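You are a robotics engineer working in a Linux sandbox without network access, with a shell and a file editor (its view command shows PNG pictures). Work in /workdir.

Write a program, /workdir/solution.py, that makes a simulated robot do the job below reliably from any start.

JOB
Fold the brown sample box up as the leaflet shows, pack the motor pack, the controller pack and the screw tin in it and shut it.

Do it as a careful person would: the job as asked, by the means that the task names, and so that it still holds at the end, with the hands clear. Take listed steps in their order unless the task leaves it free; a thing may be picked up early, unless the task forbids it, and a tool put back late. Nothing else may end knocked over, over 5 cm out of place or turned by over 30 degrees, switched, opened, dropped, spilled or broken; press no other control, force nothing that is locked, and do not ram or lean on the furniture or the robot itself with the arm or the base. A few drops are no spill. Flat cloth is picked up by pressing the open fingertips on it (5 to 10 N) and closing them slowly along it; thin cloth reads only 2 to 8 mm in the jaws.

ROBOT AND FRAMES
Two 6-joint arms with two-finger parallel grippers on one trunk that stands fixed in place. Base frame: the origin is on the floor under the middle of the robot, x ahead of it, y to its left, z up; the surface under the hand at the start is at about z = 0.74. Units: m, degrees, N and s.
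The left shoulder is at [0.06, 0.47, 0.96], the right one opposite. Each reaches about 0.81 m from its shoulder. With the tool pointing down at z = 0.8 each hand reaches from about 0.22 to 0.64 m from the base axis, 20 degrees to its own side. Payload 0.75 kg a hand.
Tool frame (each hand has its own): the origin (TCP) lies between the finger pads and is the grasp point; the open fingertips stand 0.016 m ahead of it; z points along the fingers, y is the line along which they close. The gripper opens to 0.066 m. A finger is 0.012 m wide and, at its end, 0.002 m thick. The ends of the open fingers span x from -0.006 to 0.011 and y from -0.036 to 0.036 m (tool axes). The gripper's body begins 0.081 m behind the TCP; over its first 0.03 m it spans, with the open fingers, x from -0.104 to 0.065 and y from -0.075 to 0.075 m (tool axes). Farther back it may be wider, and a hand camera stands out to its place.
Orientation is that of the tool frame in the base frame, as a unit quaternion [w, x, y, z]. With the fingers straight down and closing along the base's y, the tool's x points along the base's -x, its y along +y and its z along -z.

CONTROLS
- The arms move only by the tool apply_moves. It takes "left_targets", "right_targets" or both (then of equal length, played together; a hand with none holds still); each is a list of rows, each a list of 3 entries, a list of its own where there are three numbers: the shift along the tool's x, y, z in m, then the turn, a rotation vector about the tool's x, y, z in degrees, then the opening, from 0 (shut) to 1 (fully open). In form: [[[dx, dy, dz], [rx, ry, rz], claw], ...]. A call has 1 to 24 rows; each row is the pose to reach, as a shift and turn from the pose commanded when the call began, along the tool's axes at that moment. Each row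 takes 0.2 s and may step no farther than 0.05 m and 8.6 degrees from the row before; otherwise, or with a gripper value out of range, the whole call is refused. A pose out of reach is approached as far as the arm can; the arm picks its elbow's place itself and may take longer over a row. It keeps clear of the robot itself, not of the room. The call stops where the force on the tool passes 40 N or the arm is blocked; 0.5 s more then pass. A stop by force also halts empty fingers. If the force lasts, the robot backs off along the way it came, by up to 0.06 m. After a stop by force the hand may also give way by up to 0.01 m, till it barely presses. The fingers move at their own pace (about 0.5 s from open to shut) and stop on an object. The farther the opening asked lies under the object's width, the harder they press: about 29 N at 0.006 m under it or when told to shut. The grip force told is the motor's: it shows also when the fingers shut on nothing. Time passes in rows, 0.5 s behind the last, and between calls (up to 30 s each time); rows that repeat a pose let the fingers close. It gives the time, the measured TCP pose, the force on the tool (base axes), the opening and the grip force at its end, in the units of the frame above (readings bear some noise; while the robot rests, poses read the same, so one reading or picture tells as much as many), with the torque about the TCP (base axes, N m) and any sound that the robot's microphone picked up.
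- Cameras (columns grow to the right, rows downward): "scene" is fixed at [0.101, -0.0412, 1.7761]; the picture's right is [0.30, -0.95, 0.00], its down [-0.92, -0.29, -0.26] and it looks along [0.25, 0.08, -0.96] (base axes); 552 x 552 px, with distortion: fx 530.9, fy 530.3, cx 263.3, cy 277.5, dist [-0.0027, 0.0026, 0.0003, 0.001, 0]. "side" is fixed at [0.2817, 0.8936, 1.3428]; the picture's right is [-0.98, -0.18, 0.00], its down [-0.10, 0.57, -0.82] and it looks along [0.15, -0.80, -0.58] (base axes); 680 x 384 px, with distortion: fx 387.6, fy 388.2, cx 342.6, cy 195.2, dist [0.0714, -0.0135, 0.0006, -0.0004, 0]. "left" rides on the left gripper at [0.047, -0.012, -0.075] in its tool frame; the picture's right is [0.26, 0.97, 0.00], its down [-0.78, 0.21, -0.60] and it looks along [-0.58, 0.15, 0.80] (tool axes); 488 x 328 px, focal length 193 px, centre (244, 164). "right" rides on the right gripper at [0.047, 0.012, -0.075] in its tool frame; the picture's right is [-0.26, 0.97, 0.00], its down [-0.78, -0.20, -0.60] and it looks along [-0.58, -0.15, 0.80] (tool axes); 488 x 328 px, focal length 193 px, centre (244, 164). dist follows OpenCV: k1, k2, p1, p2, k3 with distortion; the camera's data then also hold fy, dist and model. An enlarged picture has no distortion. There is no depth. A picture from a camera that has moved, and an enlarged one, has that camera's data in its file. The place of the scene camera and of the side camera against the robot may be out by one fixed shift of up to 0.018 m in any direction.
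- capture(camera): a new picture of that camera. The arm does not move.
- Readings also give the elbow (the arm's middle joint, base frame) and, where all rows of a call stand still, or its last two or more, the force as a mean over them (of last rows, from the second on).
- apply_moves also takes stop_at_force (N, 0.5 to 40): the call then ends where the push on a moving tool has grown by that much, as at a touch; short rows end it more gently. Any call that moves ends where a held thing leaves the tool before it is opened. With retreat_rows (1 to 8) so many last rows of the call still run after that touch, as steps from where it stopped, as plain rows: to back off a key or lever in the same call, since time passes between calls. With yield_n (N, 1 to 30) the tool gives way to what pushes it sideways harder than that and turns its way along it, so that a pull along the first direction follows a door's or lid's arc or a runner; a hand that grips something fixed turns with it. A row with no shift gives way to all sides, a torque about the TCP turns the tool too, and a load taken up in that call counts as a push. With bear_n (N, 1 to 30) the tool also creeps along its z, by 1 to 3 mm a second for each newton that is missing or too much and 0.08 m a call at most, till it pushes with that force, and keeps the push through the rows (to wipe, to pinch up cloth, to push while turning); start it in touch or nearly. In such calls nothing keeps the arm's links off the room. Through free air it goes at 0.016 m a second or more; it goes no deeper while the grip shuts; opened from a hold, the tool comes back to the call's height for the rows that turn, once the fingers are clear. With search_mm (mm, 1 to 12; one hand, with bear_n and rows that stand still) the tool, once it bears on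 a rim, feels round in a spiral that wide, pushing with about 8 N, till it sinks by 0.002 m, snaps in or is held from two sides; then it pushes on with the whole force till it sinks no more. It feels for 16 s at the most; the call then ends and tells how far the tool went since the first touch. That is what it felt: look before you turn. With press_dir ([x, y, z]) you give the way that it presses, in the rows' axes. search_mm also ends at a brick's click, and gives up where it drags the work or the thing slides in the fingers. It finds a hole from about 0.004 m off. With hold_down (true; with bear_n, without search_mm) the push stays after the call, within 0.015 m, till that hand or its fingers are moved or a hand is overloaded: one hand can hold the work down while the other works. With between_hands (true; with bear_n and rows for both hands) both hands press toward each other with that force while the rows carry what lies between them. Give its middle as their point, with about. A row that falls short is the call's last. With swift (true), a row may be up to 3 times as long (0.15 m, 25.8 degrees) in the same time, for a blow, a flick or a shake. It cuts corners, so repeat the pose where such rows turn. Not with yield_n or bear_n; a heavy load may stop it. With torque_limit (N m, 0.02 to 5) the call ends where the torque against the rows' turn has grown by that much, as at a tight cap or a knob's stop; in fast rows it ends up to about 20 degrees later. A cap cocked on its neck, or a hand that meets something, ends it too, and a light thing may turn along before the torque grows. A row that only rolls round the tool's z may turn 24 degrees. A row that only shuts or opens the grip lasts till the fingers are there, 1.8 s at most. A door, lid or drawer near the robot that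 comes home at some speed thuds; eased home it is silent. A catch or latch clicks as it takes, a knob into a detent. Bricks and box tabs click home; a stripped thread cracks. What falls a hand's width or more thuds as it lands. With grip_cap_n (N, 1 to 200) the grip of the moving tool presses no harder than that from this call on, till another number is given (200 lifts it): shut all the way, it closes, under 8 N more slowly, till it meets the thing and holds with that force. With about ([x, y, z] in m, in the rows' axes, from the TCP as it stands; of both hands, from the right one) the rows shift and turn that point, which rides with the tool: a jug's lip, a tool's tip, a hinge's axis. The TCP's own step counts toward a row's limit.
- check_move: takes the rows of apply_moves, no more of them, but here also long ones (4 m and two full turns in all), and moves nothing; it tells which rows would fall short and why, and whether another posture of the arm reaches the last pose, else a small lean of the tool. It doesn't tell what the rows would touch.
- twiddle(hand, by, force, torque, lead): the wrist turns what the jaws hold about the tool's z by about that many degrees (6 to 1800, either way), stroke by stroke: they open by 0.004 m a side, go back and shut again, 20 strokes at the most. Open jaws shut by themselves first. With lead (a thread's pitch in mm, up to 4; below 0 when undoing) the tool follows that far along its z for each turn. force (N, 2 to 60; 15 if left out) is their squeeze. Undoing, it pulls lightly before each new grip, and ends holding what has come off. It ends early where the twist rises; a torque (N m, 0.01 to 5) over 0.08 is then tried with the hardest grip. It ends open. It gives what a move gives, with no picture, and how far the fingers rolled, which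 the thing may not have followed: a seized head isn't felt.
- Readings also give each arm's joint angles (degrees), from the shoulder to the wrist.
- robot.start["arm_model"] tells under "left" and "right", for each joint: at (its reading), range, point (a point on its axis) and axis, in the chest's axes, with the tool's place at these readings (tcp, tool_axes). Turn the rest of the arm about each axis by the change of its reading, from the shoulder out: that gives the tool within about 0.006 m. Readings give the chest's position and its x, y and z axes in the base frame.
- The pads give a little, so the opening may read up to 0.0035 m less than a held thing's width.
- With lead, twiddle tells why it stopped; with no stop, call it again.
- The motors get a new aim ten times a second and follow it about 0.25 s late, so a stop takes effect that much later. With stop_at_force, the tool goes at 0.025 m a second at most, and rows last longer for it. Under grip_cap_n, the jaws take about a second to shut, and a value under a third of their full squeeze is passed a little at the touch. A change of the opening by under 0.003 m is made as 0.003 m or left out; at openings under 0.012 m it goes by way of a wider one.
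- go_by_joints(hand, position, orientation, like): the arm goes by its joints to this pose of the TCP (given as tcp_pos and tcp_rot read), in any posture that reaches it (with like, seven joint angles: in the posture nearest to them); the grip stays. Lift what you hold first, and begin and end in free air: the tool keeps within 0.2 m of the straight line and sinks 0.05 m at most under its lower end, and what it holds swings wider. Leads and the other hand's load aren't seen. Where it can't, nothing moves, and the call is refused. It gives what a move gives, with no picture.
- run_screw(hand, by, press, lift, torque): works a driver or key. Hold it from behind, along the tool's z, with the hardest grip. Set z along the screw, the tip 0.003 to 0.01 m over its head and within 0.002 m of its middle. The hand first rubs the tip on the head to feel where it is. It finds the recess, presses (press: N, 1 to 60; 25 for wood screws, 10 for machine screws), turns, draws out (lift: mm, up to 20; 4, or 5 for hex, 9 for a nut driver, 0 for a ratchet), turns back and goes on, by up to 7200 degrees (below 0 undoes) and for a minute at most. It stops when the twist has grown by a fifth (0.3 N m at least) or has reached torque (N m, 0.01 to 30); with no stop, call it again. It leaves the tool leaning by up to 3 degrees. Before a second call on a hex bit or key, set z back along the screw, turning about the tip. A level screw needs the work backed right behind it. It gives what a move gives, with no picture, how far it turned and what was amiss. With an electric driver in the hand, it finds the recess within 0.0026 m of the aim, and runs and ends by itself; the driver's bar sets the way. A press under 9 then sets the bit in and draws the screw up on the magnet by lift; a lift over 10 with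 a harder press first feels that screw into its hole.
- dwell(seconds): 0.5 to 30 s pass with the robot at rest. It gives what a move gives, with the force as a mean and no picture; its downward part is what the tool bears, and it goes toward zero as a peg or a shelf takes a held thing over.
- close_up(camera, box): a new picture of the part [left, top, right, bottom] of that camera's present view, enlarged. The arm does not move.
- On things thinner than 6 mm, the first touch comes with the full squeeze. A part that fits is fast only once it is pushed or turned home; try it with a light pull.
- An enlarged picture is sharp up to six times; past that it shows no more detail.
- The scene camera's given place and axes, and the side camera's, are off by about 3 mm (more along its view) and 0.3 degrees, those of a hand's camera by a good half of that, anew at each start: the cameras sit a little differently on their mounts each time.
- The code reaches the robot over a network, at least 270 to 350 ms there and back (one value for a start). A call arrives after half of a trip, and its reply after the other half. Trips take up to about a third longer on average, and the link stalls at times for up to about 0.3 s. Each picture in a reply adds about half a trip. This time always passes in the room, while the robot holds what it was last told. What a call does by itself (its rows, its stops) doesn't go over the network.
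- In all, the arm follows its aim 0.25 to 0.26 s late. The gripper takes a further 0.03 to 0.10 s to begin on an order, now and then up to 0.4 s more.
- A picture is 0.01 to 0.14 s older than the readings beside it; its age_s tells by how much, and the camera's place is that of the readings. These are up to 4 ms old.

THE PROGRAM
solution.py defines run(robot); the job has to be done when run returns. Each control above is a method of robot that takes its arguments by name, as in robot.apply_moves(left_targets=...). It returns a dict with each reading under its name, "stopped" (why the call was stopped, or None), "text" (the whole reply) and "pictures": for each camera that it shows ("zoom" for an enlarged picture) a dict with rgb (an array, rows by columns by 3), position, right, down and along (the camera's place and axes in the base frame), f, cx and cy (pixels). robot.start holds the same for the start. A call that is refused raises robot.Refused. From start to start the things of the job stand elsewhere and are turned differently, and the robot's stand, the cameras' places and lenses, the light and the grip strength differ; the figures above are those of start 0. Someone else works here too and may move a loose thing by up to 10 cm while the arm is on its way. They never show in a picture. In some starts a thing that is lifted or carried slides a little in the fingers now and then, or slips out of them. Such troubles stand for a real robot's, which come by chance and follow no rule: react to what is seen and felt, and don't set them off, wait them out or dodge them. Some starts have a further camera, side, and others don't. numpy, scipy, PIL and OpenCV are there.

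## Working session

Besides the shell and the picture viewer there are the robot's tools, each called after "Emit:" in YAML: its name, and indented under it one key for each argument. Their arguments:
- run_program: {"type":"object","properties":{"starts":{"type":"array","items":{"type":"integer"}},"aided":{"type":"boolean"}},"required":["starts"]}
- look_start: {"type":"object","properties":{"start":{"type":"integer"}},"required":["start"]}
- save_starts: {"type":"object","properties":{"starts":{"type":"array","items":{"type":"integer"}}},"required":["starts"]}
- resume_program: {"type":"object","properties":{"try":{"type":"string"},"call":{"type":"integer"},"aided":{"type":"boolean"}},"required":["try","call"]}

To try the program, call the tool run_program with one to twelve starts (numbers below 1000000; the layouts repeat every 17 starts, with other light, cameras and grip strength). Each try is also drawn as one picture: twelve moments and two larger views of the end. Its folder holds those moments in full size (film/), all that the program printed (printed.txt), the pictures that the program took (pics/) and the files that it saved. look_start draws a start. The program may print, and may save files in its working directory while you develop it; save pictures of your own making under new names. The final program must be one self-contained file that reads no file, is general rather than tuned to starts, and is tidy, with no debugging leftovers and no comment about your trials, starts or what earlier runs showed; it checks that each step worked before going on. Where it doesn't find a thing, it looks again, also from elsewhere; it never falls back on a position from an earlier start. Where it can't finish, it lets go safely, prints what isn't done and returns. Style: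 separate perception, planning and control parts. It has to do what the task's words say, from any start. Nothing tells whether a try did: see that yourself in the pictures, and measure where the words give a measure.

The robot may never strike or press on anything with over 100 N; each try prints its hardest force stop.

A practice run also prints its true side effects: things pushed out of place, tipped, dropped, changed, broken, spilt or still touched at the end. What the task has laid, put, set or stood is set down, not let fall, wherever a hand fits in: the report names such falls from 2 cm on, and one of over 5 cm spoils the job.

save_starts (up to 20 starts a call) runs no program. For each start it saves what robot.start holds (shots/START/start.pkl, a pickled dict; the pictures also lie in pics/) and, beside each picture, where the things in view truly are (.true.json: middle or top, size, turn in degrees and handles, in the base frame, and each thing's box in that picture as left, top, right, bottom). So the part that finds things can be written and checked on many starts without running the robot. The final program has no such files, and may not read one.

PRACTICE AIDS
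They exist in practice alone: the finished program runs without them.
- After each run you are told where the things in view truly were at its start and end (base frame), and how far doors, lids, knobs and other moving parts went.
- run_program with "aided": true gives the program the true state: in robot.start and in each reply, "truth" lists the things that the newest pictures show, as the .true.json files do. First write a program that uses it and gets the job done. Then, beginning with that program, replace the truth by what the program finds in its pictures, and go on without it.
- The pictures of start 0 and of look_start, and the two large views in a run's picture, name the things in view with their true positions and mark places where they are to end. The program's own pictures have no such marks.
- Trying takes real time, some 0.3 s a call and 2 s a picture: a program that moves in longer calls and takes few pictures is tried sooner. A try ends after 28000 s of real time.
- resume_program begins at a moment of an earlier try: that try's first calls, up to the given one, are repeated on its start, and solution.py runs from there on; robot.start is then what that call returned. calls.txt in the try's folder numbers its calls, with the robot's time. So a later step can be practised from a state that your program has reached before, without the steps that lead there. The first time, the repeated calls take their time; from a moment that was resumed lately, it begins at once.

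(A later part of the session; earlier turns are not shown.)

Emit:
run_program:
  starts: [0,1,2,3,4,5,6,7,8,9,10,11]
  aided: true

```text
start 0: the program ran to its end; ended at 1206 s after 566 calls; force stops 1, the hardest at 40 N; side effects: none; picture: runs/057_start0/film.png
truly, at the start (base frame, m): brown sample box middle [0.382, 0.159, 0.741], turned 25.0 degrees; motor pack middle [0.466, -0.169, 0.751], turned -46.0 degrees; brown sample box inside top [0.381, 0.16, 0.743], turned 25.0 degrees; controller pack middle [0.306, -0.26, 0.75], turned -6.0 degrees; screw tin middle [0.634, -0.077, 0.75], turned 50.0 degrees; brown sample box left front ear middle [0.32, 0.017, 0.741], turned to -0.0 degrees (shut 90.0, open 0.0); brown sample box left side middle [0.276, 0.11, 0.741], turned to 0.0 degrees (shut 90.0, open 0.0); brown sample box front wall middle [0.424, 0.067, 0.741], turned to -0.0 degrees (shut 90.0, open 0.0); brown sample box wall top middle [0.436, 0.041, 0.741], turned to -0.0 degrees (shut 90.0, open 0.0); brown sample box inner wall middle [0.448, 0.016, 0.741], turned to -0.0 degrees (shut 90.0, open 0.0); brown sample box left back ear middle [0.234, 0.201, 0.741], turned to 0.0 degrees (shut 90.0, open 0.0); brown sample box back wall middle [0.339, 0.25, 0.741], turned to -0.0 degrees (shut 90.0, open 0.0); brown sample box right front ear middle [0.53, 0.114, 0.741], turned to -0.0 degrees (shut 90.0, open 0.0); brown sample box right side middle [0.487, 0.207, 0.741], turned to 0.0 degrees (shut 90.0, open 0.0); brown sample box right back ear middle [0.445, 0.299, 0.741], turned to 0.0 degrees (shut 90.0, open 0.0); brown sample box left lid wing middle [0.202, 0.296, 0.741], turned to 0.0 degrees (shut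 90.0, open 0.0)
truly, at the end (base frame, m): brown sample box middle [0.393, -0.041, 0.741], turned 3.0 degrees; motor pack middle [0.35, -0.042, 0.754], turned -68.0 degrees; brown sample box inside top [0.393, -0.04, 0.743], turned 3.0 degrees; controller pack middle [0.442, -0.05, 0.753], turned -102.0 degrees; screw tin middle [0.366, -0.086, 0.753], turned 52.0 degrees
truly, parts that move: brown sample box left front ear turns from 90 (shut) to 0 (open) degrees: -0 at the start, -26.4 to 141.7 on the way, 89.6 at the end; brown sample box left side turns from 90 (shut) to 0 (open) degrees: 0 at the start, 0 to 146 on the way, 88.8 at the end; brown sample box front wall turns from 90 (shut) to 0 (open) degrees: -0 at the start, -1 to 90.5 on the way, 89.5 at the end; brown sample box wall top turns from 90 (shut) to 0 (open) degrees: -0 at the start, -0 to 97.5 on the way, 80.1 at the end; brown sample box inner wall turns from 90 (shut) to 0 (open) degrees: -0 at the start, -0 to 109.3 on the way, 98.9 at the end; brown sample box left back ear turns from 90 (shut) to 0 (open) degrees: 0 at the start, -26.4 to 172 on the way, 103.6 at the end; brown sample box back wall turns from 90 (shut) to 0 (open) degrees: -0 at the start, -0.3 to 39.4 on the way, 26.5 at the end; brown sample box right front ear turns from 90 (shut) to 0 (open) degrees: -0 at the start, -7.7 to 147.6 on the way, 89.6 at the end
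back ears, attempt 1: a move was stopped: stopped in row 4 (left hand): the force on the tool passed its limit at 40 N (the readings are from after th
the right hand is not clear: the robot refused a call: it found no way there; nothing moved
back ears, attempt 2: an ear does not stay in
lid, attempt 1: the box is not to be seen as it should be
lid, attempt 2: the lid is not down
lid, attempt 3: the box is not to be seen as it should be
Stopped: the box is not to be seen as it should be. Not done: lid.
END 10 FW=90 WT=80 IW=99 BW=26 lid=78 flap=48 FS=89 FFE=90 FBE=104 fw_=96 NS=89 NFE=90 NBE=104 nw_=96 clock 1205 real 2115 cpu 24

start 1: the program ran to its end; ended at 637 s after 313 calls; force stops 0; side effects: none; picture: runs/057_start1/film.png
truly, at the start (base frame, m): brown sample box middle [0.325, 0.171, 0.741], turned 3.0 degrees; motor pack middle [0.288, -0.169, 0.751], turned 172.0 degrees; brown sample box inside top [0.325, 0.173, 0.743], turned 3.0 degrees; controller pack middle [0.613, -0.116, 0.75], turned 64.0 degrees; screw tin middle [0.54, 0.054, 0.75], turned -127.0 degrees; brown sample box inner wall middle [0.334, 0.015, 0.741], turned to -0.0 degrees (shut 90.0, open 0.0); brown sample box wall top middle [0.332, 0.042, 0.741], turned to -0.0 degrees (shut 90.0, open 0.0); brown sample box front wall middle [0.331, 0.07, 0.741], turned to -0.0 degrees (shut 90.0, open 0.0); brown sample box back wall middle [0.32, 0.272, 0.741], turned to -0.0 degrees (shut 90.0, open 0.0); brown sample box left front ear middle [0.215, 0.062, 0.741], turned to -0.0 degrees (shut 90.0, open 0.0); brown sample box right front ear middle [0.447, 0.075, 0.741], turned to -0.0 degrees (shut 90.0, open 0.0); brown sample box right back ear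 middle [0.436, 0.278, 0.741], turned to 0.0 degrees (shut 90.0, open 0.0); brown sample box right side middle [0.441, 0.177, 0.741], turned to 0.0 degrees (shut 90.0, open 0.0); brown sample box lid middle [0.314, 0.368, 0.741], turned to 0.0 degrees (shut 90.0, open 0.0); brown sample box left back ear middle [0.204, 0.265, 0.741], turned to 0.0 degrees (shut 90.0, open 0.0); brown sample box left side middle [0.209, 0.165, 0.741], turned to 0.0 degrees (shut 90.0, open 0.0)
truly, at the end (base frame, m): brown sample box middle [0.499, 0.041, 0.755], turned 5.0 degrees; motor pack middle [0.463, -0.301, 0.751], turned 173.0 degrees; brown sample box inside top [0.499, 0.043, 0.756], turned 5.0 degrees; controller pack middle [0.613, -0.116, 0.75], turned 64.0 degrees; screw tin middle [0.522, -0.046, 0.75], turned -176.0 degrees
truly, parts that move: brown sample box inner wall turns from 90 (shut) to 0 (open) degrees: -0 at the start, -0 to 125.7 on the way, 68.7 at the end; brown sample box wall top turns from 90 (shut) to 0 (open) degrees: -0 at the start, -0 to 49.2 on the way, 18.9 at the end; brown sample box front wall turns from 90 (shut) to 0 (open) degrees: -0 at the start, -0.1 to 90.7 on the way, 17.6 at the end; brown sample box back wall turns from 90 (shut) to 0 (open) degrees: -0 at the start, -1.5 to 2.9 on the way, 2.2 at the end; brown sample box left front ear turns from 90 (shut) to 0 (open) degrees: -0 at the start, -1.7 to 146.8 on the way, 61.4 at the end; brown sample box right front ear turns from 90 (shut) to 0 (open) degrees: -0 at the start, -9.4 to 148.8 on the way, 64.6 at the end; brown sample box right back ear turns from 90 (shut) to 0 (open) degrees: 0 at the start, -9.3 to 143.7 on the way, 74.7 at the end; brown sample box right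 side turns from 90 (shut) to 0 (open) degrees: 0 at the start, 0 to 139.2 on the way, 70.8 at the end
front wall, attempt 1: no hand has room to work there
front wall, attempt 2: a pose is out of the arm's reach
front wall, attempt 3: a pose is out of the arm's reach
front wall, attempt 4: a pose is out of the arm's reach
Stopped: a pose is out of the arm's reach. Not done: front wall, ears tucked, near wing, far wing, flap, packing, lid.
END 4 FW=18 WT=19 IW=69 BW=2 lid=2 FS=71 FFE=65 FBE=75 NS=69 NFE=61 NBE=76 nw_=1 clock 637 real 1077 cpu 23

start 2: the program ran to its end; ended at 758 s after 350 calls; force stops 1, the hardest at 43 N; side effects: none; picture: runs/057_start2/film.png
truly, at the start (base frame, m): brown sample box middle [0.424, 0.049, 0.741], turned -10.0 degrees; motor pack middle [0.551, -0.141, 0.751], turned -167.0 degrees; brown sample box inside top [0.424, 0.05, 0.743], turned -10.0 degrees; controller pack middle [0.385, -0.208, 0.75], turned -7.0 degrees; screw tin middle [0.229, -0.073, 0.75], turned -1.0 degrees; brown sample box left side middle [0.31, 0.068, 0.741], turned to 0.0 degrees (shut 90.0, open 0.0); brown sample box left back ear middle [0.327, 0.168, 0.741], turned to 0.0 degrees (shut 90.0, open 0.0); brown sample box back wall middle [0.441, 0.149, 0.741], turned to -0.0 degrees (shut 90.0, open 0.0); brown sample box left front ear middle [0.293, -0.033, 0.741], turned to -0.0 degrees (shut 90.0, open 0.0); brown sample box left lid wing middle [0.354, 0.264, 0.741], turned to 0.0 degrees (shut 90.0, open 0.0); brown sample box front wall middle [0.407, -0.051, 0.741], turned to -0.0 degrees (shut 90.0, open 0.0); brown sample box lid middle [0.457, 0.243, 0.741], turned to 0.0 degrees (shut 90.0, open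 0.0); brown sample box wall top middle [0.402, -0.079, 0.741], turned to -0.0 degrees (shut 90.0, open 0.0); brown sample box right side middle [0.539, 0.029, 0.741], turned to 0.0 degrees (shut 90.0, open 0.0); brown sample box inner wall middle [0.398, -0.106, 0.741], turned to 0.0 degrees (shut 90.0, open 0.0); brown sample box right back ear middle [0.555, 0.129, 0.741], turned to 0.0 degrees (shut 90.0, open 0.0)
truly, at the end (base frame, m): brown sample box middle [0.387, -0.019, 0.742], turned -9.0 degrees; motor pack middle [0.551, -0.141, 0.751], turned -167.0 degrees; brown sample box inside top [0.387, -0.017, 0.743], turned -9.0 degrees; controller pack middle [0.471, -0.302, 0.75], turned -7.0 degrees; screw tin middle [0.229, -0.073, 0.75], turned -1.0 degrees
truly, parts that move: brown sample box left side turns from 90 (shut) to 0 (open) degrees: 0 at the start, 0 to 134 on the way, 72.1 at the end; brown sample box left back ear turns from 90 (shut) to 0 (open) degrees: 0 at the start, -1.3 to 147 on the way, 65 at the end; brown sample box back wall turns from 90 (shut) to 0 (open) degrees: -0 at the start, -1.5 to 0.3 on the way, -0 at the end; brown sample box left front ear turns from 90 (shut) to 0 (open) degrees: -0 at the start, -1.3 to 144.5 on the way, 59.9 at the end; brown sample box left lid wing turns from 90 (shut) to 0 (open) degrees: 0 at the start, 0 to 1.3 on the way, 1.3 at the end; brown sample box front wall turns from 90 (shut) to 0 (open) degrees: -0 at the start, -0.1 to 90.5 on the way, 14.2 at the end; brown sample box lid turns from 90 (shut) to 0 (open) degrees: 0 at the start, -0.5 to 0.9 on the way, 0 at the end; brown sample box wall top turns from 90 (shut) to 0 (open) degrees: -0 at the start, -0 to 97.7 on the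 way, 56.2 at the end
near side, attempt 1: a move was stopped: stopped in row 2 (left hand): the force on the tool passed its limit at 43 N (the readings are from after th
front wall, attempt 1: the tabs have not clicked into their slots
front wall, attempt 2: the finger is caught on the front wall
front wall, attempt 3: the finger is caught on the front wall
front wall, attempt 4: the finger is caught on the front wall
Stopped: the finger is caught on the front wall. Not done: front wall, ears tucked, near wing, far wing, flap, packing, lid.
END 4 FW=14 WT=56 IW=50 FS=64 FFE=74 FBE=74 NS=72 NFE=60 NBE=65 nw_=1 clock 758 real 1354 cpu 18

start 3: the program ran to its end; ended at 804 s after 367 calls; force stops 3, the hardest at 58 N; side effects: none; picture: runs/057_start3/film.png
truly, at the start (base frame, m): brown sample box middle [0.449, 0.189, 0.741], turned 6.0 degrees; motor pack middle [0.276, -0.166, 0.751], turned -103.0 degrees; brown sample box inside top [0.449, 0.191, 0.743], turned 6.0 degrees; controller pack middle [0.523, -0.097, 0.75], turned 30.0 degrees; screw tin middle [0.368, -0.153, 0.75], turned -34.0 degrees; brown sample box left side middle [0.333, 0.177, 0.741], turned to 0.0 degrees (shut 90.0, open 0.0); brown sample box left front ear middle [0.344, 0.075, 0.741], turned to -0.0 degrees (shut 90.0, open 0.0); brown sample box front wall middle [0.459, 0.089, 0.741], turned to -0.0 degrees (shut 90.0, open 0.0); brown sample box left back ear middle [0.323, 0.277, 0.741], turned to 0.0 degrees (shut 90.0, open 0.0); brown sample box wall top middle [0.462, 0.061, 0.741], turned to -0.0 degrees (shut 90.0, open 0.0); brown sample box inner wall middle [0.465, 0.034, 0.741], turned to -0.0 degrees (shut 90.0, open 0.0);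 brown sample box back wall middle [0.438, 0.29, 0.741], turned to -0.0 degrees (shut 90.0, open 0.0); brown sample box left lid wing middle [0.323, 0.378, 0.741], turned to 0.0 degrees (shut 90.0, open 0.0); brown sample box right side middle [0.564, 0.202, 0.741], turned to 0.0 degrees (shut 90.0, open 0.0); brown sample box right front ear middle [0.575, 0.1, 0.741], turned to -0.0 degrees (shut 90.0, open 0.0); brown sample box lid middle [0.428, 0.386, 0.741], turned to 0.0 degrees (shut 90.0, open 0.0)
truly, at the end (base frame, m): brown sample box middle [0.372, -0.041, 0.742], turned -12.0 degrees; motor pack middle [0.609, -0.304, 0.751], turned -115.0 degrees; brown sample box inside top [0.372, -0.04, 0.743], turned -12.0 degrees; controller pack middle [0.563, -0.222, 0.75], turned 29.0 degrees; screw tin middle [0.476, -0.286, 0.75], turned -35.0 degrees; brown sample box inner wall middle [0.351, -0.139, 0.803], turned to 64.8 degrees (shut 90.0, open 0.0); brown sample box wall top middle [0.348, -0.151, 0.78], turned to 11.6 degrees (shut 90.0, open 0.0)
truly, parts that move: brown sample box left side turns from 90 (shut) to 0 (open) degrees: 0 at the start, 0 to 139.7 on the way, 76.6 at the end; brown sample box left front ear turns from 90 (shut) to 0 (open) degrees: -0 at the start, -10.7 to 144.7 on the way, 75.6 at the end; brown sample box front wall turns from 90 (shut) to 0 (open) degrees: -0 at the start, -0.5 to 90.6 on the way, 46.8 at the end; brown sample box left back ear turns from 90 (shut) to 0 (open) degrees: 0 at the start, -10.7 to 132.3 on the way, 68.3 at the end; brown sample box wall top turns from 90 (shut) to 0 (open) degrees: -0 at the start, -0.3 to 34.1 on the way, 11.6 at the end; brown sample box inner wall turns from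 90 (shut) to 0 (open) degrees: -0 at the start, -0.5 to 139.1 on the way, 64.8 at the end; brown sample box back wall turns from 90 (shut) to 0 (open) degrees: -0 at the start, -1.2 to 0.8 on the way, -0 at the end; brown sample box left lid wing turns from 90 (shut) to 0 (open) degrees: 0 at the start, 0 to 2.2 on the way, 1.3 at the end
back ears, attempt 1: a move was stopped: stopped in row 4 (left hand): the force on the tool passed its limit at 40 N (the readings are from after th
the right hand is not clear: the robot refused a call: it found no way there; nothing moved
front wall, attempt 1: a move was stopped: stopped in row 8 (right hand): the force on the tool passed its limit at 42 N (the readings are from after 
front wall, attempt 2: a move was stopped: stopped in row 6 (right hand): the force on the tool passed its limit at 58 N (the readings are from after 
front wall, attempt 3: the finger is caught on the front wall
front wall, attempt 4: the finger is caught on the front wall
Stopped: the finger is caught on the front wall. Not done: front wall, ears tucked, near wing, far wing, flap, packing, lid.
END 4 FW=47 WT=12 IW=65 FS=66 FFE=76 FBE=72 NS=77 NFE=76 NBE=68 nw_=1 clock 804 real 1405 cpu 18

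start 4: the program ran to its end; ended at 1015 s after 482 calls; force stops 3, the hardest at 44 N; side effects: none; picture: runs/057_start4/film.png
truly, at the start (base frame, m): brown sample box middle [0.37, 0.271, 0.741], turned 29.0 degrees; motor pack middle [0.489, -0.022, 0.751], turned -13.0 degrees; brown sample box inside top [0.369, 0.273, 0.743], turned 29.0 degrees; controller pack middle [0.274, -0.028, 0.75], turned -138.0 degrees; screw tin middle [0.519, 0.089, 0.75], turned -34.0 degrees; brown sample box left front ear middle [0.318, 0.125, 0.741], turned to -0.0 degrees (shut 90.0, open 0.0); brown sample box inner wall middle [0.445, 0.134, 0.741], turned to -0.0 degrees (shut 90.0, open 0.0); brown sample box right side middle [0.472, 0.327, 0.741], turned to 0.0 degrees (shut 90.0, open 0.0); brown sample box back wall middle [0.321, 0.36, 0.741], turned to -0.0 degrees (shut 90.0, open 0.0); brown sample box right back ear middle [0.423, 0.415, 0.741], turned to 0.0 degrees (shut 90.0, open 0.0); brown sample box wall top middle [0.432, 0.158, 0.741], turned to -0.0 degrees (shut 90.0, open 0.0); brown sample box front wall middle [0.419, 0.182, 0.741], turned to -0.0 degrees (shut 90.0, open 0.0); brown sample box right front ear middle [0.521, 0.237, 0.741], turned to -0.0 degrees (shut 90.0, open 0.0); brown sample box left side middle [0.268, 0.215, 0.741], turned to 0.0 degrees (shut 90.0, open 0.0); brown sample box lid middle [0.275, 0.444, 0.741], turned to -0.0 degrees (shut 90.0, open 0.0); brown sample box left back ear middle [0.22, 0.304, 0.741], turned to 0.0 degrees (shut 90.0, open 0.0)
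truly, at the end (base frame, m): brown sample box middle [0.396, -0.049, 0.741], turned -12.0 degrees; motor pack middle [0.574, -0.111, 0.751], turned -14.0 degrees; brown sample box inside top [0.397, -0.047, 0.743], turned -12.0 degrees; controller pack middle [0.56, -0.213, 0.75], turned -137.0 degrees; screw tin middle [0.378, -0.021, 0.753], turned -36.0 degrees; brown sample box inner wall middle [0.374, -0.151, 0.804], turned to 25.0 degrees (shut 90.0, open 0.0); brown sample box wall top middle [0.372, -0.159, 0.778], turned to 44.4 degrees (shut 90.0, open 0.0)
truly, parts that move: brown sample box left front ear turns from 90 (shut) to 0 (open) degrees: -0 at the start, -0.6 to 148.5 on the way, 78.5 at the end; brown sample box inner wall turns from 90 (shut) to 0 (open) degrees: -0 at the start, -0.5 to 64.4 on the way, 25 at the end; brown sample box right side turns from 90 (shut) to 0 (open) degrees: 0 at the start, 0 to 137.2 on the way, 66.7 at the end; brown sample box back wall turns from 90 (shut) to 0 (open) degrees: -0 at the start, -2.7 to 0.7 on the way, -0 at the end; brown sample box right back ear turns from 90 (shut) to 0 (open) degrees: 0 at the start, -5.3 to 148.1 on the way, 79.4 at the end; brown sample box wall top turns from 90 (shut) to 0 (open) degrees: -0 at the start, -0.3 to 97.3 on the way, 44.4 at the end; brown sample box front wall turns from 90 (shut) to 0 (open) degrees: -0 at the start, -0.8 to 90.5 on the way, 42 at the end; brown sample box right front ear turns from 90 (shut) to 0 (open) degrees: -0 at the start, -5.3 to 145.4 on the way, 78.4 at the end
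near side, attempt 1: the near side does not stay up
back ears, attempt 1: a move was stopped: stopped in row 4 (left hand): the force on the tool passed its limit at 40 N (the readings are from after th
the right hand is not clear: the robot refused a call: it found no way there; nothing moved
front wall, attempt 1: a move was stopped: stopped in row 8 (right hand): the force on the tool passed its limit at 41 N (the readings are from after 
front wall, attempt 2: the inner wall does not stay up
front wall, attempt 3: a move was stopped: stopped in row 7 (right hand): the force on the tool passed its limit at 44 N (the readings are from after 
front wall, attempt 4: the finger is caught on the front wall
Stopped: the finger is caught on the front wall. Not done: front wall, ears tucked, near wing, far wing, flap, packing, lid.
END 4 FW=42 WT=44 IW=25 FS=67 FFE=78 FBE=79 NS=71 NFE=78 NBE=61 nw_=1 clock 1015 real 1595 cpu 22

start 5: the program ran to its end; ended at 756 s after 336 calls; force stops 1, the hardest at 44 N; side effects: none; picture: runs/057_start5/film.png
truly, at the start (base frame, m): brown sample box middle [0.353, 0.166, 0.741], turned -17.0 degrees; motor pack middle [0.37, -0.113, 0.751], turned 161.0 degrees; brown sample box inside top [0.354, 0.168, 0.743], turned -17.0 degrees; controller pack middle [0.258, -0.218, 0.75], turned -52.0 degrees; screw tin middle [0.476, -0.113, 0.75], turned -93.0 degrees; brown sample box right front ear middle [0.435, 0.035, 0.741], turned to -0.0 degrees (shut 90.0, open 0.0); brown sample box inner wall middle [0.308, 0.016, 0.741], turned to -0.0 degrees (shut 90.0, open 0.0); brown sample box wall top middle [0.316, 0.043, 0.741], turned to -0.0 degrees (shut 90.0, open 0.0); brown sample box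 front wall middle [0.324, 0.069, 0.741], turned to -0.0 degrees (shut 90.0, open 0.0); brown sample box left side middle [0.242, 0.2, 0.741], turned to 0.0 degrees (shut 90.0, open 0.0); brown sample box left front ear middle [0.213, 0.101, 0.741], turned to -0.0 degrees (shut 90.0, open 0.0); brown sample box right side middle [0.465, 0.133, 0.741], turned to 0.0 degrees (shut 90.0, open 0.0); brown sample box back wall middle [0.382, 0.263, 0.741], turned to -0.0 degrees (shut 90.0, open 0.0); brown sample box left back ear middle [0.271, 0.296, 0.741], turned to 0.0 degrees (shut 90.0, open 0.0); brown sample box right back ear middle [0.493, 0.23, 0.741], turned to 0.0 degrees (shut 90.0, open 0.0); leaflet middle [0.624, 0.213, 0.873], turned -98.0 degrees
truly, at the end (base frame, m): brown sample box middle [0.387, -0.031, 0.742], turned 0.0 degrees; motor pack middle [0.315, -0.317, 0.751], turned 161.0 degrees; brown sample box inside top [0.387, -0.029, 0.743], turned 0.0 degrees; controller pack middle [0.515, -0.317, 0.75], turned -51.0 degrees; screw tin middle [0.543, -0.196, 0.75], turned -93.0 degrees
truly, parts that move: brown sample box right front ear turns from 90 (shut) to 0 (open) degrees: -0 at the start, -8.7 to 146.1 on the way, 76 at the end; brown sample box inner wall turns from 90 (shut) to 0 (open) degrees: -0 at the start, -0 to 132.7 on the way, 60.8 at the end; brown sample box wall top turns from 90 (shut) to 0 (open) degrees: -0 at the start, -0 to 36.1 on the way, 11 at the end; brown sample box front wall turns from 90 (shut) to 0 (open) degrees: -0 at the start, -0.1 to 90.6 on the way, 48.4 at the end; brown sample box left side turns from 90 (shut) to 0 (open) degrees: 0 at the start, 0 to 141.9 on the way, 76.8 at the end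; brown sample box left front ear turns from 90 (shut) to 0 (open) degrees: -0 at the start, -15.7 to 145.1 on the way, 75.8 at the end; brown sample box right side turns from 90 (shut) to 0 (open) degrees: 0 at the start, 0 to 139 on the way, 67.4 at the end; brown sample box back wall turns from 90 (shut) to 0 (open) degrees: -0 at the start, -1.1 to 0.9 on the way, -0 at the end
front wall, attempt 1: a move was stopped: stopped in row 7 (right hand): the force on the tool passed its limit at 44 N (the readings are from after 
front wall, attempt 2: the finger is caught on the front wall
front wall, attempt 3: the finger is caught on the front wall
front wall, attempt 4: the finger is caught on the front wall
Stopped: the finger is caught on the front wall. Not done: front wall, ears tucked, near wing, far wing, flap, packing, lid.
END 4 FW=48 WT=11 IW=61 FS=67 FFE=76 FBE=74 NS=77 NFE=76 NBE=68 nw_=1 clock 756 real 1334 cpu 17

start 6: the program ran to its end; ended at 728 s after 337 calls; force stops 0; side effects: sample box is still touched; sample box right front ear is still touched; sample box does not stay where it was left; picture: runs/057_start6/film.png
truly, at the start (base frame, m): brown sample box middle [0.338, 0.165, 0.741], turned -9.0 degrees; motor pack middle [0.486, -0.167, 0.751], turned -137.0 degrees; brown sample box inside top [0.338, 0.167, 0.743], turned -9.0 degrees; controller pack middle [0.268, -0.088, 0.75], turned -41.0 degrees; screw tin middle [0.357, -0.111, 0.75], turned -11.0 degrees; brown sample box back wall middle [0.354, 0.265, 0.741], turned to -0.0 degrees (shut 90.0, open 0.0); brown sample box right side middle [0.453, 0.147, 0.741], turned to 0.0 degrees (shut 90.0, open 0.0); brown sample box inner wall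 middle [0.314, 0.011, 0.741], turned to 0.0 degrees (shut 90.0, open 0.0); brown sample box right back ear middle [0.468, 0.247, 0.741], turned to 0.0 degrees (shut 90.0, open 0.0); brown sample box wall top middle [0.318, 0.038, 0.741], turned to -0.0 degrees (shut 90.0, open 0.0); brown sample box front wall middle [0.323, 0.065, 0.741], turned to -0.0 degrees (shut 90.0, open 0.0); brown sample box left side middle [0.223, 0.183, 0.741], turned to 0.0 degrees (shut 90.0, open 0.0); brown sample box right front ear middle [0.437, 0.046, 0.741], turned to -0.0 degrees (shut 90.0, open 0.0); brown sample box left back ear middle [0.239, 0.283, 0.741], turned to 0.0 degrees (shut 90.0, open 0.0); brown sample box lid middle [0.368, 0.36, 0.741], turned to 0.0 degrees (shut 90.0, open 0.0); brown sample box right lid wing middle [0.473, 0.347, 0.741], turned to 0.0 degrees (shut 90.0, open 0.0)
truly, at the end (base frame, m): brown sample box middle [0.213, -0.43, 0.995], turned 0.0 degrees; motor pack middle [0.536, -0.241, 0.751], turned -137.0 degrees; brown sample box inside top [0.213, -0.428, 0.996], turned 0.0 degrees; controller pack middle [0.615, -0.312, 0.75], turned -40.0 degrees; screw tin middle [0.449, -0.317, 0.75], turned -10.0 degrees; brown sample box right front ear middle [0.293, -0.513, 1.051], turned to 37.9 degrees (shut 90.0, open 0.0); brown sample box front wall middle [0.212, -0.524, 1.03], turned to 13.1 degrees (shut 90.0, open 0.0); brown sample box wall top middle [0.212, -0.548, 1.044], turned to 2.9 degrees (shut 90.0, open 0.0); brown sample box inner wall middle [0.212, -0.554, 1.07], turned to 49.7 degrees (shut 90.0, open 0.0); brown sample box right side middle [0.311, -0.423, 1.019], turned to 74.1 degrees (shut 90.0, open 0.0);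 brown sample box left front ear middle [0.141, -0.498, 1.048], turned to 73.6 degrees (shut 90.0, open 0.0); brown sample box right back ear middle [0.286, -0.344, 1.001], turned to 74.8 degrees (shut 90.0, open 0.0); brown sample box left side middle [0.114, -0.423, 1.016], turned to 73.7 degrees (shut 90.0, open 0.0); brown sample box back wall middle [0.214, -0.333, 0.964], turned to -1.0 degrees (shut 90.0, open 0.0); brown sample box left back ear middle [0.14, -0.342, 0.999], turned to 70.7 degrees (shut 90.0, open 0.0); brown sample box lid middle [0.214, -0.242, 0.934], turned to -0.1 degrees (shut 90.0, open 0.0)
truly, parts that move: brown sample box back wall turns from 90 (shut) to 0 (open) degrees: -0 at the start, -1.2 to 0.7 on the way, -1 at the end; brown sample box right side turns from 90 (shut) to 0 (open) degrees: 0 at the start, 0 to 139.3 on the way, 74.1 at the end; brown sample box inner wall turns from 90 (shut) to 0 (open) degrees: 0 at the start, 0 to 94.4 on the way, 49.7 at the end; brown sample box right back ear turns from 90 (shut) to 0 (open) degrees: 0 at the start, -9.4 to 144.1 on the way, 74.8 at the end; brown sample box wall top turns from 90 (shut) to 0 (open) degrees: -0 at the start, -1.6 to 14.8 on the way, 2.9 at the end; brown sample box front wall turns from 90 (shut) to 0 (open) degrees: -0 at the start, -0.1 to 90.5 on the way, 13.1 at the end; brown sample box left side turns from 90 (shut) to 0 (open) degrees: 0 at the start, 0 to 141.9 on the way, 73.7 at the end; brown sample box right front ear turns from 90 (shut) to 0 (open) degrees: -0 at the start, -9.4 to 143.7 on the way, 37.9 at the end
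front wall, attempt 1: the finger is caught on the front wall
front wall, attempt 2: the finger is caught on the front wall
front wall, attempt 3: the tabs have not clicked into their slots
Stopped: the box is not to be seen as it should be. Not done: front wall, ears tucked, near wing, far wing, flap, packing, lid.
END 4 FW=13 WT=3 IW=50 BW=-1 FS=74 FFE=38 FBE=75 NS=74 NFE=74 NBE=71 nw_=1 clock 726 real 1312 cpu 17

start 7: the program ran to its end; ended at 685 s after 299 calls; force stops 1, the hardest at 44 N; side effects: none; picture: runs/057_start7/film.png
truly, at the start (base frame, m): brown sample box middle [0.392, 0.152, 0.741], turned -21.0 degrees; motor pack middle [0.365, -0.085, 0.751], turned -7.0 degrees; brown sample box inside top [0.393, 0.153, 0.743], turned -21.0 degrees; controller pack middle [0.314, -0.202, 0.75], turned -84.0 degrees; screw tin middle [0.468, -0.184, 0.75], turned 43.0 degrees; brown sample box left side middle [0.284, 0.193, 0.741], turned to 0.0 degrees (shut 90.0, open 0.0); brown sample box left front ear middle [0.247, 0.098, 0.741], turned to -0.0 degrees (shut 90.0, open 0.0); brown sample box front wall middle [0.356, 0.057, 0.741], turned to -0.0 degrees (shut 90.0, open 0.0); brown sample box wall top middle [0.346, 0.031, 0.741], turned to -0.0 degrees (shut 90.0, open 0.0); brown sample box inner wall middle [0.336, 0.006, 0.741], turned to -0.0 degrees (shut 90.0, open 0.0); brown sample box left back ear middle [0.32, 0.287, 0.741], turned to 0.0 degrees (shut 90.0, open 0.0); brown sample box back wall middle [0.428, 0.246, 0.741], turned to -0.0 degrees (shut 90.0, open 0.0); brown sample box right side middle [0.501, 0.11, 0.741], turned to 0.0 degrees (shut 90.0, open 0.0); brown sample box right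 front ear middle [0.464, 0.015, 0.741], turned to -0.0 degrees (shut 90.0, open 0.0); brown sample box right back ear middle [0.536, 0.205, 0.741], turned to 0.0 degrees (shut 90.0, open 0.0); brown sample box left lid wing middle [0.365, 0.377, 0.741], turned to 0.0 degrees (shut 90.0, open 0.0)
truly, at the end (base frame, m): brown sample box middle [0.406, -0.056, 0.742], turned -11.0 degrees; motor pack middle [0.606, -0.317, 0.751], turned -7.0 degrees; brown sample box inside top [0.406, -0.054, 0.743], turned -11.0 degrees; controller pack middle [0.472, -0.296, 0.75], turned -84.0 degrees; screw tin middle [0.547, -0.209, 0.75], turned 43.0 degrees; brown sample box inner wall middle [0.385, -0.159, 0.799], turned to 67.7 degrees (shut 90.0, open 0.0); brown sample box wall top middle [0.383, -0.17, 0.776], turned to 15.1 degrees (shut 90.0, open 0.0)
truly, parts that move: brown sample box left side turns from 90 (shut) to 0 (open) degrees: 0 at the start, 0 to 142.4 on the way, 76.2 at the end; brown sample box left front ear turns from 90 (shut) to 0 (open) degrees: -0 at the start, -16.5 to 143.2 on the way, 74.3 at the end; brown sample box front wall turns from 90 (shut) to 0 (open) degrees: -0 at the start, -0.1 to 90.6 on the way, 40.1 at the end; brown sample box wall top turns from 90 (shut) to 0 (open) degrees: -0 at the start, -0 to 43.2 on the way, 15.1 at the end; brown sample box inner wall turns from 90 (shut) to 0 (open) degrees: -0 at the start, -0 to 132.8 on the way, 67.7 at the end; brown sample box left back ear turns from 90 (shut) to 0 (open) degrees: 0 at the start, -16.4 to 148 on the way, 68.1 at the end; brown sample box back wall turns from 90 (shut) to 0 (open) degrees: -0 at the start, -0.6 to 0.7 on the way, -0 at the end; brown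 sample box right side turns from 90 (shut) to 0 (open) degrees: 0 at the start, 0 to 137.8 on the way, 62.6 at the end
front wall, attempt 1: a move was stopped: stopped in row 4 (right hand): the force on the tool passed its limit at 44 N (the readings are from after 
front wall, attempt 2: the finger is caught on the front wall
front wall, attempt 3: the finger is caught on the front wall
front wall, attempt 4: the finger is caught on the front wall
Stopped: the finger is caught on the front wall. Not done: front wall, ears tucked, near wing, far wing, flap, packing, lid.
END 4 FW=40 WT=15 IW=68 FS=63 FFE=61 FBE=76 NS=76 NFE=74 NBE=68 nw_=1 clock 684 real 1211 cpu 16

start 8: the program ran to its end; ended at 98 s after 42 calls; force stops 0; side effects: none; picture: runs/057_start8/film.png
truly, at the start (base frame, m): brown sample box middle [0.352, 0.165, 0.741], turned 9.0 degrees; motor pack middle [0.347, -0.057, 0.751], turned -176.0 degrees; brown sample box inside top [0.352, 0.167, 0.743], turned 9.0 degrees; controller pack middle [0.206, -0.045, 0.75], turned -88.0 degrees; screw tin middle [0.555, -0.002, 0.75], turned -38.0 degrees; leaflet middle [0.612, 0.355, 0.873], turned -89.0 degrees; brown sample box inner wall middle [0.378, 0.011, 0.741], turned to -0.0 degrees (shut 90.0, open 0.0); brown sample box wall top middle [0.373, 0.038, 0.741], turned to -0.0 degrees (shut 90.0, open 0.0); brown sample box left front ear middle [0.254, 0.045, 0.741], turned to -0.0 degrees (shut 90.0, open 0.0); brown sample box front wall middle [0.369, 0.065, 0.741], turned to -0.0 degrees (shut 90.0, open 0.0); brown sample box right lid wing middle [0.424, 0.38, 0.741], turned to 0.0 degrees (shut 90.0, open 0.0); brown sample box right back ear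 middle [0.45, 0.283, 0.741], turned to 0.0 degrees (shut 90.0, open 0.0); brown sample box lid middle [0.32, 0.36, 0.741], turned to 0.0 degrees (shut 90.0, open 0.0); brown sample box back wall middle [0.336, 0.265, 0.741], turned to -0.0 degrees (shut 90.0, open 0.0); brown sample box right front ear middle [0.483, 0.083, 0.741], turned to -0.0 degrees (shut 90.0, open 0.0); brown sample box right side middle [0.467, 0.184, 0.741], turned to 0.0 degrees (shut 90.0, open 0.0)
truly, at the end (base frame, m): brown sample box middle [0.352, 0.165, 0.741], turned 9.0 degrees; motor pack middle [0.347, -0.057, 0.751], turned -176.0 degrees; brown sample box inside top [0.352, 0.167, 0.743], turned 9.0 degrees; controller pack middle [0.206, -0.045, 0.75], turned -88.0 degrees; screw tin middle [0.555, -0.002, 0.75], turned -38.0 degrees; brown sample box lid flap middle [0.305, 0.45, 0.741], turned to 0.0 degrees (shut 90.0, open 0.0); brown sample box lid middle [0.32, 0.36, 0.741], turned to 0.0 degrees (shut 90.0, open 0.0); brown sample box left lid wing middle [0.216, 0.346, 0.741], turned to 0.0 degrees (shut 90.0, open 0.0); brown sample box right lid wing middle [0.424, 0.38, 0.741], turned to 0.0 degrees (shut 90.0, open 0.0)
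truly, parts that move: brown sample box inner wall turns from 90 (shut) to 0 (open) degrees: -0 at the start, -0 to -0 on the way, -0 at the end; brown sample box wall top turns from 90 (shut) to 0 (open) degrees: -0 at the start, -0 to -0 on the way, -0 at the end; brown sample box left front ear turns from 90 (shut) to 0 (open) degrees: -0 at the start, -0 to -0 on the way, -0 at the end; brown sample box front wall turns from 90 (shut) to 0 (open) degrees: -0 at the start, -0 to -0 on the way, -0 at the end; brown sample box right lid wing turns from 90 (shut) to 0 (open) degrees: 0 at the start, 0 to 0 on the way, 0 at the end; brown sample box right back ear turns from 90 (shut) to 0 (open) degrees: 0 at the start, 0 to 0 on the way, 0 at the end; brown sample box lid turns from 90 (shut) to 0 (open) degrees: 0 at the start, 0 to 0 on the way, 0 at the end; brown sample box back wall turns from 90 (shut) to 0 (open) degrees: -0 at the start, -0 to -0 on the way, -0 at the end
Stopped: a pose is out of the arm's reach. Not done: far side, near side, back ears, front ears, front wall, ears tucked, near wing, far wing, flap, p
END 0  clock 98 real 121 cpu 13

start 9: the program ran to its end; ended at 1339 s after 606 calls; force stops 0; side effects: none; picture: runs/057_start9/film.png
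truly, at the start (base frame, m): brown sample box middle [0.343, 0.16, 0.741], turned 4.0 degrees; motor pack middle [0.355, -0.247, 0.751], turned -122.0 degrees; brown sample box inside top [0.343, 0.162, 0.743], turned 4.0 degrees; controller pack middle [0.528, -0.241, 0.75], turned -77.0 degrees; screw tin middle [0.385, -0.089, 0.75], turned -9.0 degrees; brown sample box left front ear middle [0.235, 0.049, 0.741], turned to -0.0 degrees (shut 90.0, open 0.0); brown sample box left side middle [0.227, 0.151, 0.741], turned to 0.0 degrees (shut 90.0, open 0.0); brown sample box front wall middle [0.35, 0.059, 0.741], turned to -0.0 degrees (shut 90.0, open 0.0); brown sample box wall top middle [0.352, 0.031, 0.741], turned to -0.0 degrees (shut 90.0, open 0.0); brown sample box inner wall middle [0.354, 0.004, 0.741], turned to -0.0 degrees (shut 90.0, open 0.0); brown sample box left back ear middle [0.22, 0.252, 0.741], turned to 0.0 degrees (shut 90.0, open 0.0); brown sample box back wall middle [0.335, 0.261, 0.741], turned to -0.0 degrees (shut 90.0, open 0.0); brown sample box right front ear middle [0.466, 0.066, 0.741], turned to -0.0 degrees (shut 90.0, open 0.0); brown sample box right side middle [0.459, 0.168, 0.741], turned to 0.0 degrees (shut 90.0, open 0.0); brown sample box right back ear middle [0.451, 0.269, 0.741], turned to 0.0 degrees (shut 90.0, open 0.0); brown sample box left lid wing middle [0.222, 0.352, 0.741], turned to 0.0 degrees (shut 90.0, open 0.0)
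truly, at the end (base frame, m): brown sample box middle [0.378, -0.016, 0.741], turned -4.0 degrees; motor pack middle [0.339, 0.012, 0.754], turned -94.0 degrees; brown sample box inside top [0.378, -0.014, 0.743], turned -4.0 degrees; controller pack middle [0.415, -0.008, 0.753], turned -93.0 degrees; screw tin middle [0.348, -0.045, 0.753], turned -13.0 degrees
truly, parts that move: brown sample box left front ear turns from 90 (shut) to 0 (open) degrees: -0 at the start, -20.3 to 146.3 on the way, 89.6 at the end; brown sample box left side turns from 90 (shut) to 0 (open) degrees: 0 at the start, 0 to 144.1 on the way, 89 at the end; brown sample box front wall turns from 90 (shut) to 0 (open) degrees: -0 at the start, -0.2 to 90.5 on the way, 89.5 at the end; brown sample box wall top turns from 90 (shut) to 0 (open) degrees: -0 at the start, -0 to 97.3 on the way, 80.8 at the end; brown sample box inner wall turns from 90 (shut) to 0 (open) degrees: -0 at the start, -0 to 109.4 on the way, 98.3 at the end; brown sample box left back ear turns from 90 (shut) to 0 (open) degrees: 0 at the start, -20.3 to 172 on the way, 89.2 at the end; brown sample box back wall turns from 90 (shut) to 0 (open) degrees: -0 at the start, -1.2 to 87.3 on the way, 85.3 at the end; brown sample box right front ear turns from 90 (shut) to 0 (open) degrees: -0 at the start, -8.4 to 142.5 on the way, 89.6 at the end
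far side, attempt 1: the things cannot be got out of the way
far side, attempt 2: the things cannot be got out of the way
lid, attempt 1: a pose is out of the arm's reach
lid, attempt 2: the box is not to be seen as it should be
lid, attempt 3: the lid is not down
Stopped: the box is not to be seen as it should be. Not done: lid.
END 10 FW=90 WT=81 IW=98 BW=85 lid=63 flap=27 FS=91 FFE=90 FBE=90 fw_=94 NS=89 NFE=90 NBE=89 nw_=88 clock 1337 real 2191 cpu 34

start 10: the program ran to its end; ended at 790 s after 354 calls; force stops 3, the hardest at 40 N; side effects: none; picture: runs/057_start10/film.png
truly, at the start (base frame, m): brown sample box middle [0.49, 0.165, 0.741], turned 12.0 degrees; motor pack middle [0.483, -0.186, 0.751], turned 162.0 degrees; brown sample box inside top [0.49, 0.167, 0.743], turned 12.0 degrees; controller pack middle [0.409, -0.09, 0.75], turned -135.0 degrees; screw tin middle [0.613, -0.121, 0.75], turned 119.0 degrees; brown sample box left front ear middle [0.398, 0.041, 0.741], turned to -0.0 degrees (shut 90.0, open 0.0); brown sample box left side middle [0.376, 0.141, 0.741], turned to 0.0 degrees (shut 90.0, open 0.0); brown sample box left back ear middle [0.355, 0.239, 0.741], turned to 0.0 degrees (shut 90.0, open 0.0); brown sample box inner wall middle [0.523, 0.012, 0.741], turned to -0.0 degrees (shut 90.0, open 0.0); brown sample box wall top middle [0.518, 0.039, 0.741], turned to -0.0 degrees (shut 90.0, open 0.0); brown sample box front wall middle [0.512, 0.066, 0.741], turned to -0.0 degrees (shut 90.0, open 0.0); brown sample box back wall middle [0.468, 0.264, 0.741], turned to -0.0 degrees (shut 90.0, open 0.0); brown sample box left lid wing middle [0.344, 0.339, 0.741], turned to 0.0 degrees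 (shut 90.0, open 0.0); brown sample box lid middle [0.448, 0.358, 0.741], turned to 0.0 degrees (shut 90.0, open 0.0); brown sample box right side middle [0.603, 0.19, 0.741], turned to 0.0 degrees (shut 90.0, open 0.0); brown sample box right back ear middle [0.582, 0.289, 0.741], turned to 0.0 degrees (shut 90.0, open 0.0)
truly, at the end (base frame, m): brown sample box middle [0.39, -0.039, 0.742], turned -21.0 degrees; motor pack middle [0.516, -0.24, 0.751], turned 162.0 degrees; brown sample box inside top [0.39, -0.037, 0.743], turned -21.0 degrees; controller pack middle [0.603, -0.313, 0.75], turned -136.0 degrees; screw tin middle [0.613, -0.121, 0.75], turned 119.0 degrees; brown sample box inner wall middle [0.353, -0.136, 0.802], turned to 61.4 degrees (shut 90.0, open 0.0); brown sample box wall top middle [0.35, -0.146, 0.778], turned to 14.5 degrees (shut 90.0, open 0.0)
truly, parts that move: brown sample box left front ear turns from 90 (shut) to 0 (open) degrees: -0 at the start, -19.9 to 140.4 on the way, 73.5 at the end; brown sample box left side turns from 90 (shut) to 0 (open) degrees: 0 at the start, 0 to 143.9 on the way, 76.8 at the end; brown sample box left back ear turns from 90 (shut) to 0 (open) degrees: 0 at the start, -19.8 to 148.4 on the way, 65.7 at the end; brown sample box inner wall turns from 90 (shut) to 0 (open) degrees: -0 at the start, -0 to 134.2 on the way, 61.4 at the end; brown sample box wall top turns from 90 (shut) to 0 (open) degrees: -0 at the start, -0 to 42.1 on the way, 14.5 at the end; brown sample box front wall turns from 90 (shut) to 0 (open) degrees: -0 at the start, -1.2 to 90.6 on the way, 43.7 at the end; brown sample box back wall turns from 90 (shut) to 0 (open) degrees: -0 at the start, -0.4 to 0.7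 on the way, -0 at the end; brown sample box left lid wing turns from 90 (shut) to 0 (open) degrees: 0 at the start, 0 to 2 on the way, 1.4 at the end
back ears, attempt 1: a move was stopped: stopped in row 4 (left hand): the force on the tool passed its limit at 40 N (the readings are from after th
the right hand is not clear: the robot refused a call: it found no way there; nothing moved
the left hand is not clear: a move was stopped: stopped in row 5 (left hand): the force on the tool passed its limit at 40 N (the readings are from af
front wall, attempt 1: a move was stopped: stopped in row 6 (right hand): the force on the tool passed its limit at 40 N (the readings are from after 
front wall, attempt 2: the finger is caught on the front wall
front wall, attempt 3: the finger is caught on the front wall
front wall, attempt 4: the finger is caught on the front wall
Stopped: the finger is caught on the front wall. Not done: front wall, ears tucked, near wing, far wing, flap, packing, lid.
END 4 FW=44 WT=14 IW=61 FS=64 FFE=75 FBE=77 NS=77 NFE=74 NBE=66 nw_=1 clock 789 real 1401 cpu 18

start 11: the program ran to its end; ended at 754 s after 355 calls; force stops 1, the hardest at 59 N; side effects: none; picture: runs/057_start11/film.png
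truly, at the start (base frame, m): brown sample box middle [0.338, 0.142, 0.741], turned -15.0 degrees; motor pack middle [0.405, -0.126, 0.751], turned 13.0 degrees; brown sample box inside top [0.338, 0.143, 0.743], turned -15.0 degrees; controller pack middle [0.542, 0.067, 0.75], turned -169.0 degrees; screw tin middle [0.23, -0.119, 0.75], turned -78.0 degrees; brown sample box inner wall middle [0.297, -0.01, 0.741], turned to -0.0 degrees (shut 90.0, open 0.0); brown sample box wall top middle [0.304, 0.017, 0.741], turned to -0.0 degrees (shut 90.0, open 0.0); brown sample box left side middle [0.226, 0.172, 0.741], turned to 0.0 degrees (shut 90.0, open 0.0); brown sample box right front ear middle [0.423, 0.012, 0.741], turned to -0.0 degrees (shut 90.0, open 0.0); brown sample box left front ear middle [0.199, 0.073, 0.741], turned to -0.0 degrees (shut 90.0, open 0.0); brown sample box front wall middle [0.311, 0.044, 0.741], turned to -0.0 degrees (shut 90.0, open 0.0); brown sample box left back ear middle [0.253, 0.269, 0.741], turned to 0.0 degrees (shut 90.0, open 0.0); brown sample box back wall middle [0.365, 0.239, 0.741], turned to -0.0 degrees (shut 90.0, open 0.0); brown sample box right side middle [0.45, 0.111, 0.741], turned to 0.0 degrees (shut 90.0, open 0.0); brown sample box right back ear middle [0.476, 0.208, 0.741], turned to 0.0 degrees (shut 90.0, open 0.0); brown sample box left lid wing middle [0.289, 0.363, 0.741], turned to 0.0 degrees (shut 90.0, open 0.0)
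truly, at the end (base frame, m): brown sample box middle [0.407, 0.013, 0.742], turned -11.0 degrees; motor pack middle [0.522, -0.255, 0.751], turned 13.0 degrees; brown sample box inside top [0.407, 0.014, 0.743], turned -11.0 degrees; controller pack middle [0.549, -0.014, 0.75], turned 146.0 degrees; screw tin middle [0.29, -0.299, 0.75], turned -78.0 degrees
truly, parts that move: brown sample box inner wall turns from 90 (shut) to 0 (open) degrees: -0 at the start, -0 to 99.6 on the way, 49.5 at the end; brown sample box wall top turns from 90 (shut) to 0 (open) degrees: -0 at the start, -0 to 97.5 on the way, 52.7 at the end; brown sample box left side turns from 90 (shut) to 0 (open) degrees: 0 at the start, 0 to 133.7 on the way, 72.4 at the end; brown sample box right front ear turns from 90 (shut) to 0 (open) degrees: -0 at the start, -7.7 to 146.4 on the way, 62.7 at the end; brown sample box left front ear turns from 90 (shut) to 0 (open) degrees: -0 at the start, -1.2 to 145.6 on the way, 72.6 at the end; brown sample box front wall turns from 90 (shut) to 0 (open) degrees: -0 at the start, -0.1 to 90.5 on the way, 28.4 at the end; brown sample box left back ear turns from 90 (shut) to 0 (open) degrees: 0 at the start, -1.2 to 150.5 on the way, 77.8 at the end; brown sample box back wall turns from 90 (shut) to 0 (open) degrees: -0 at the start, -0.6 to 0.2 on the way, 0 at the end
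front wall, attempt 1: a move was stopped: stopped in row 7 (right hand): the force on the tool passed its limit at 59 N (the readings are from after 
front wall, attempt 2: a pose is out of the arm's reach
front wall, attempt 3: a pose is out of the arm's reach
front wall, attempt 4: a pose is out of the arm's reach
Stopped: a pose is out of the arm's reach. Not done: front wall, ears tucked, near wing, far wing, flap, packing, lid.
END 4 FW=28 WT=53 IW=50 FS=75 FFE=63 FBE=77 NS=72 NFE=73 NBE=78 clock 754 real 1166 cpu 37
```

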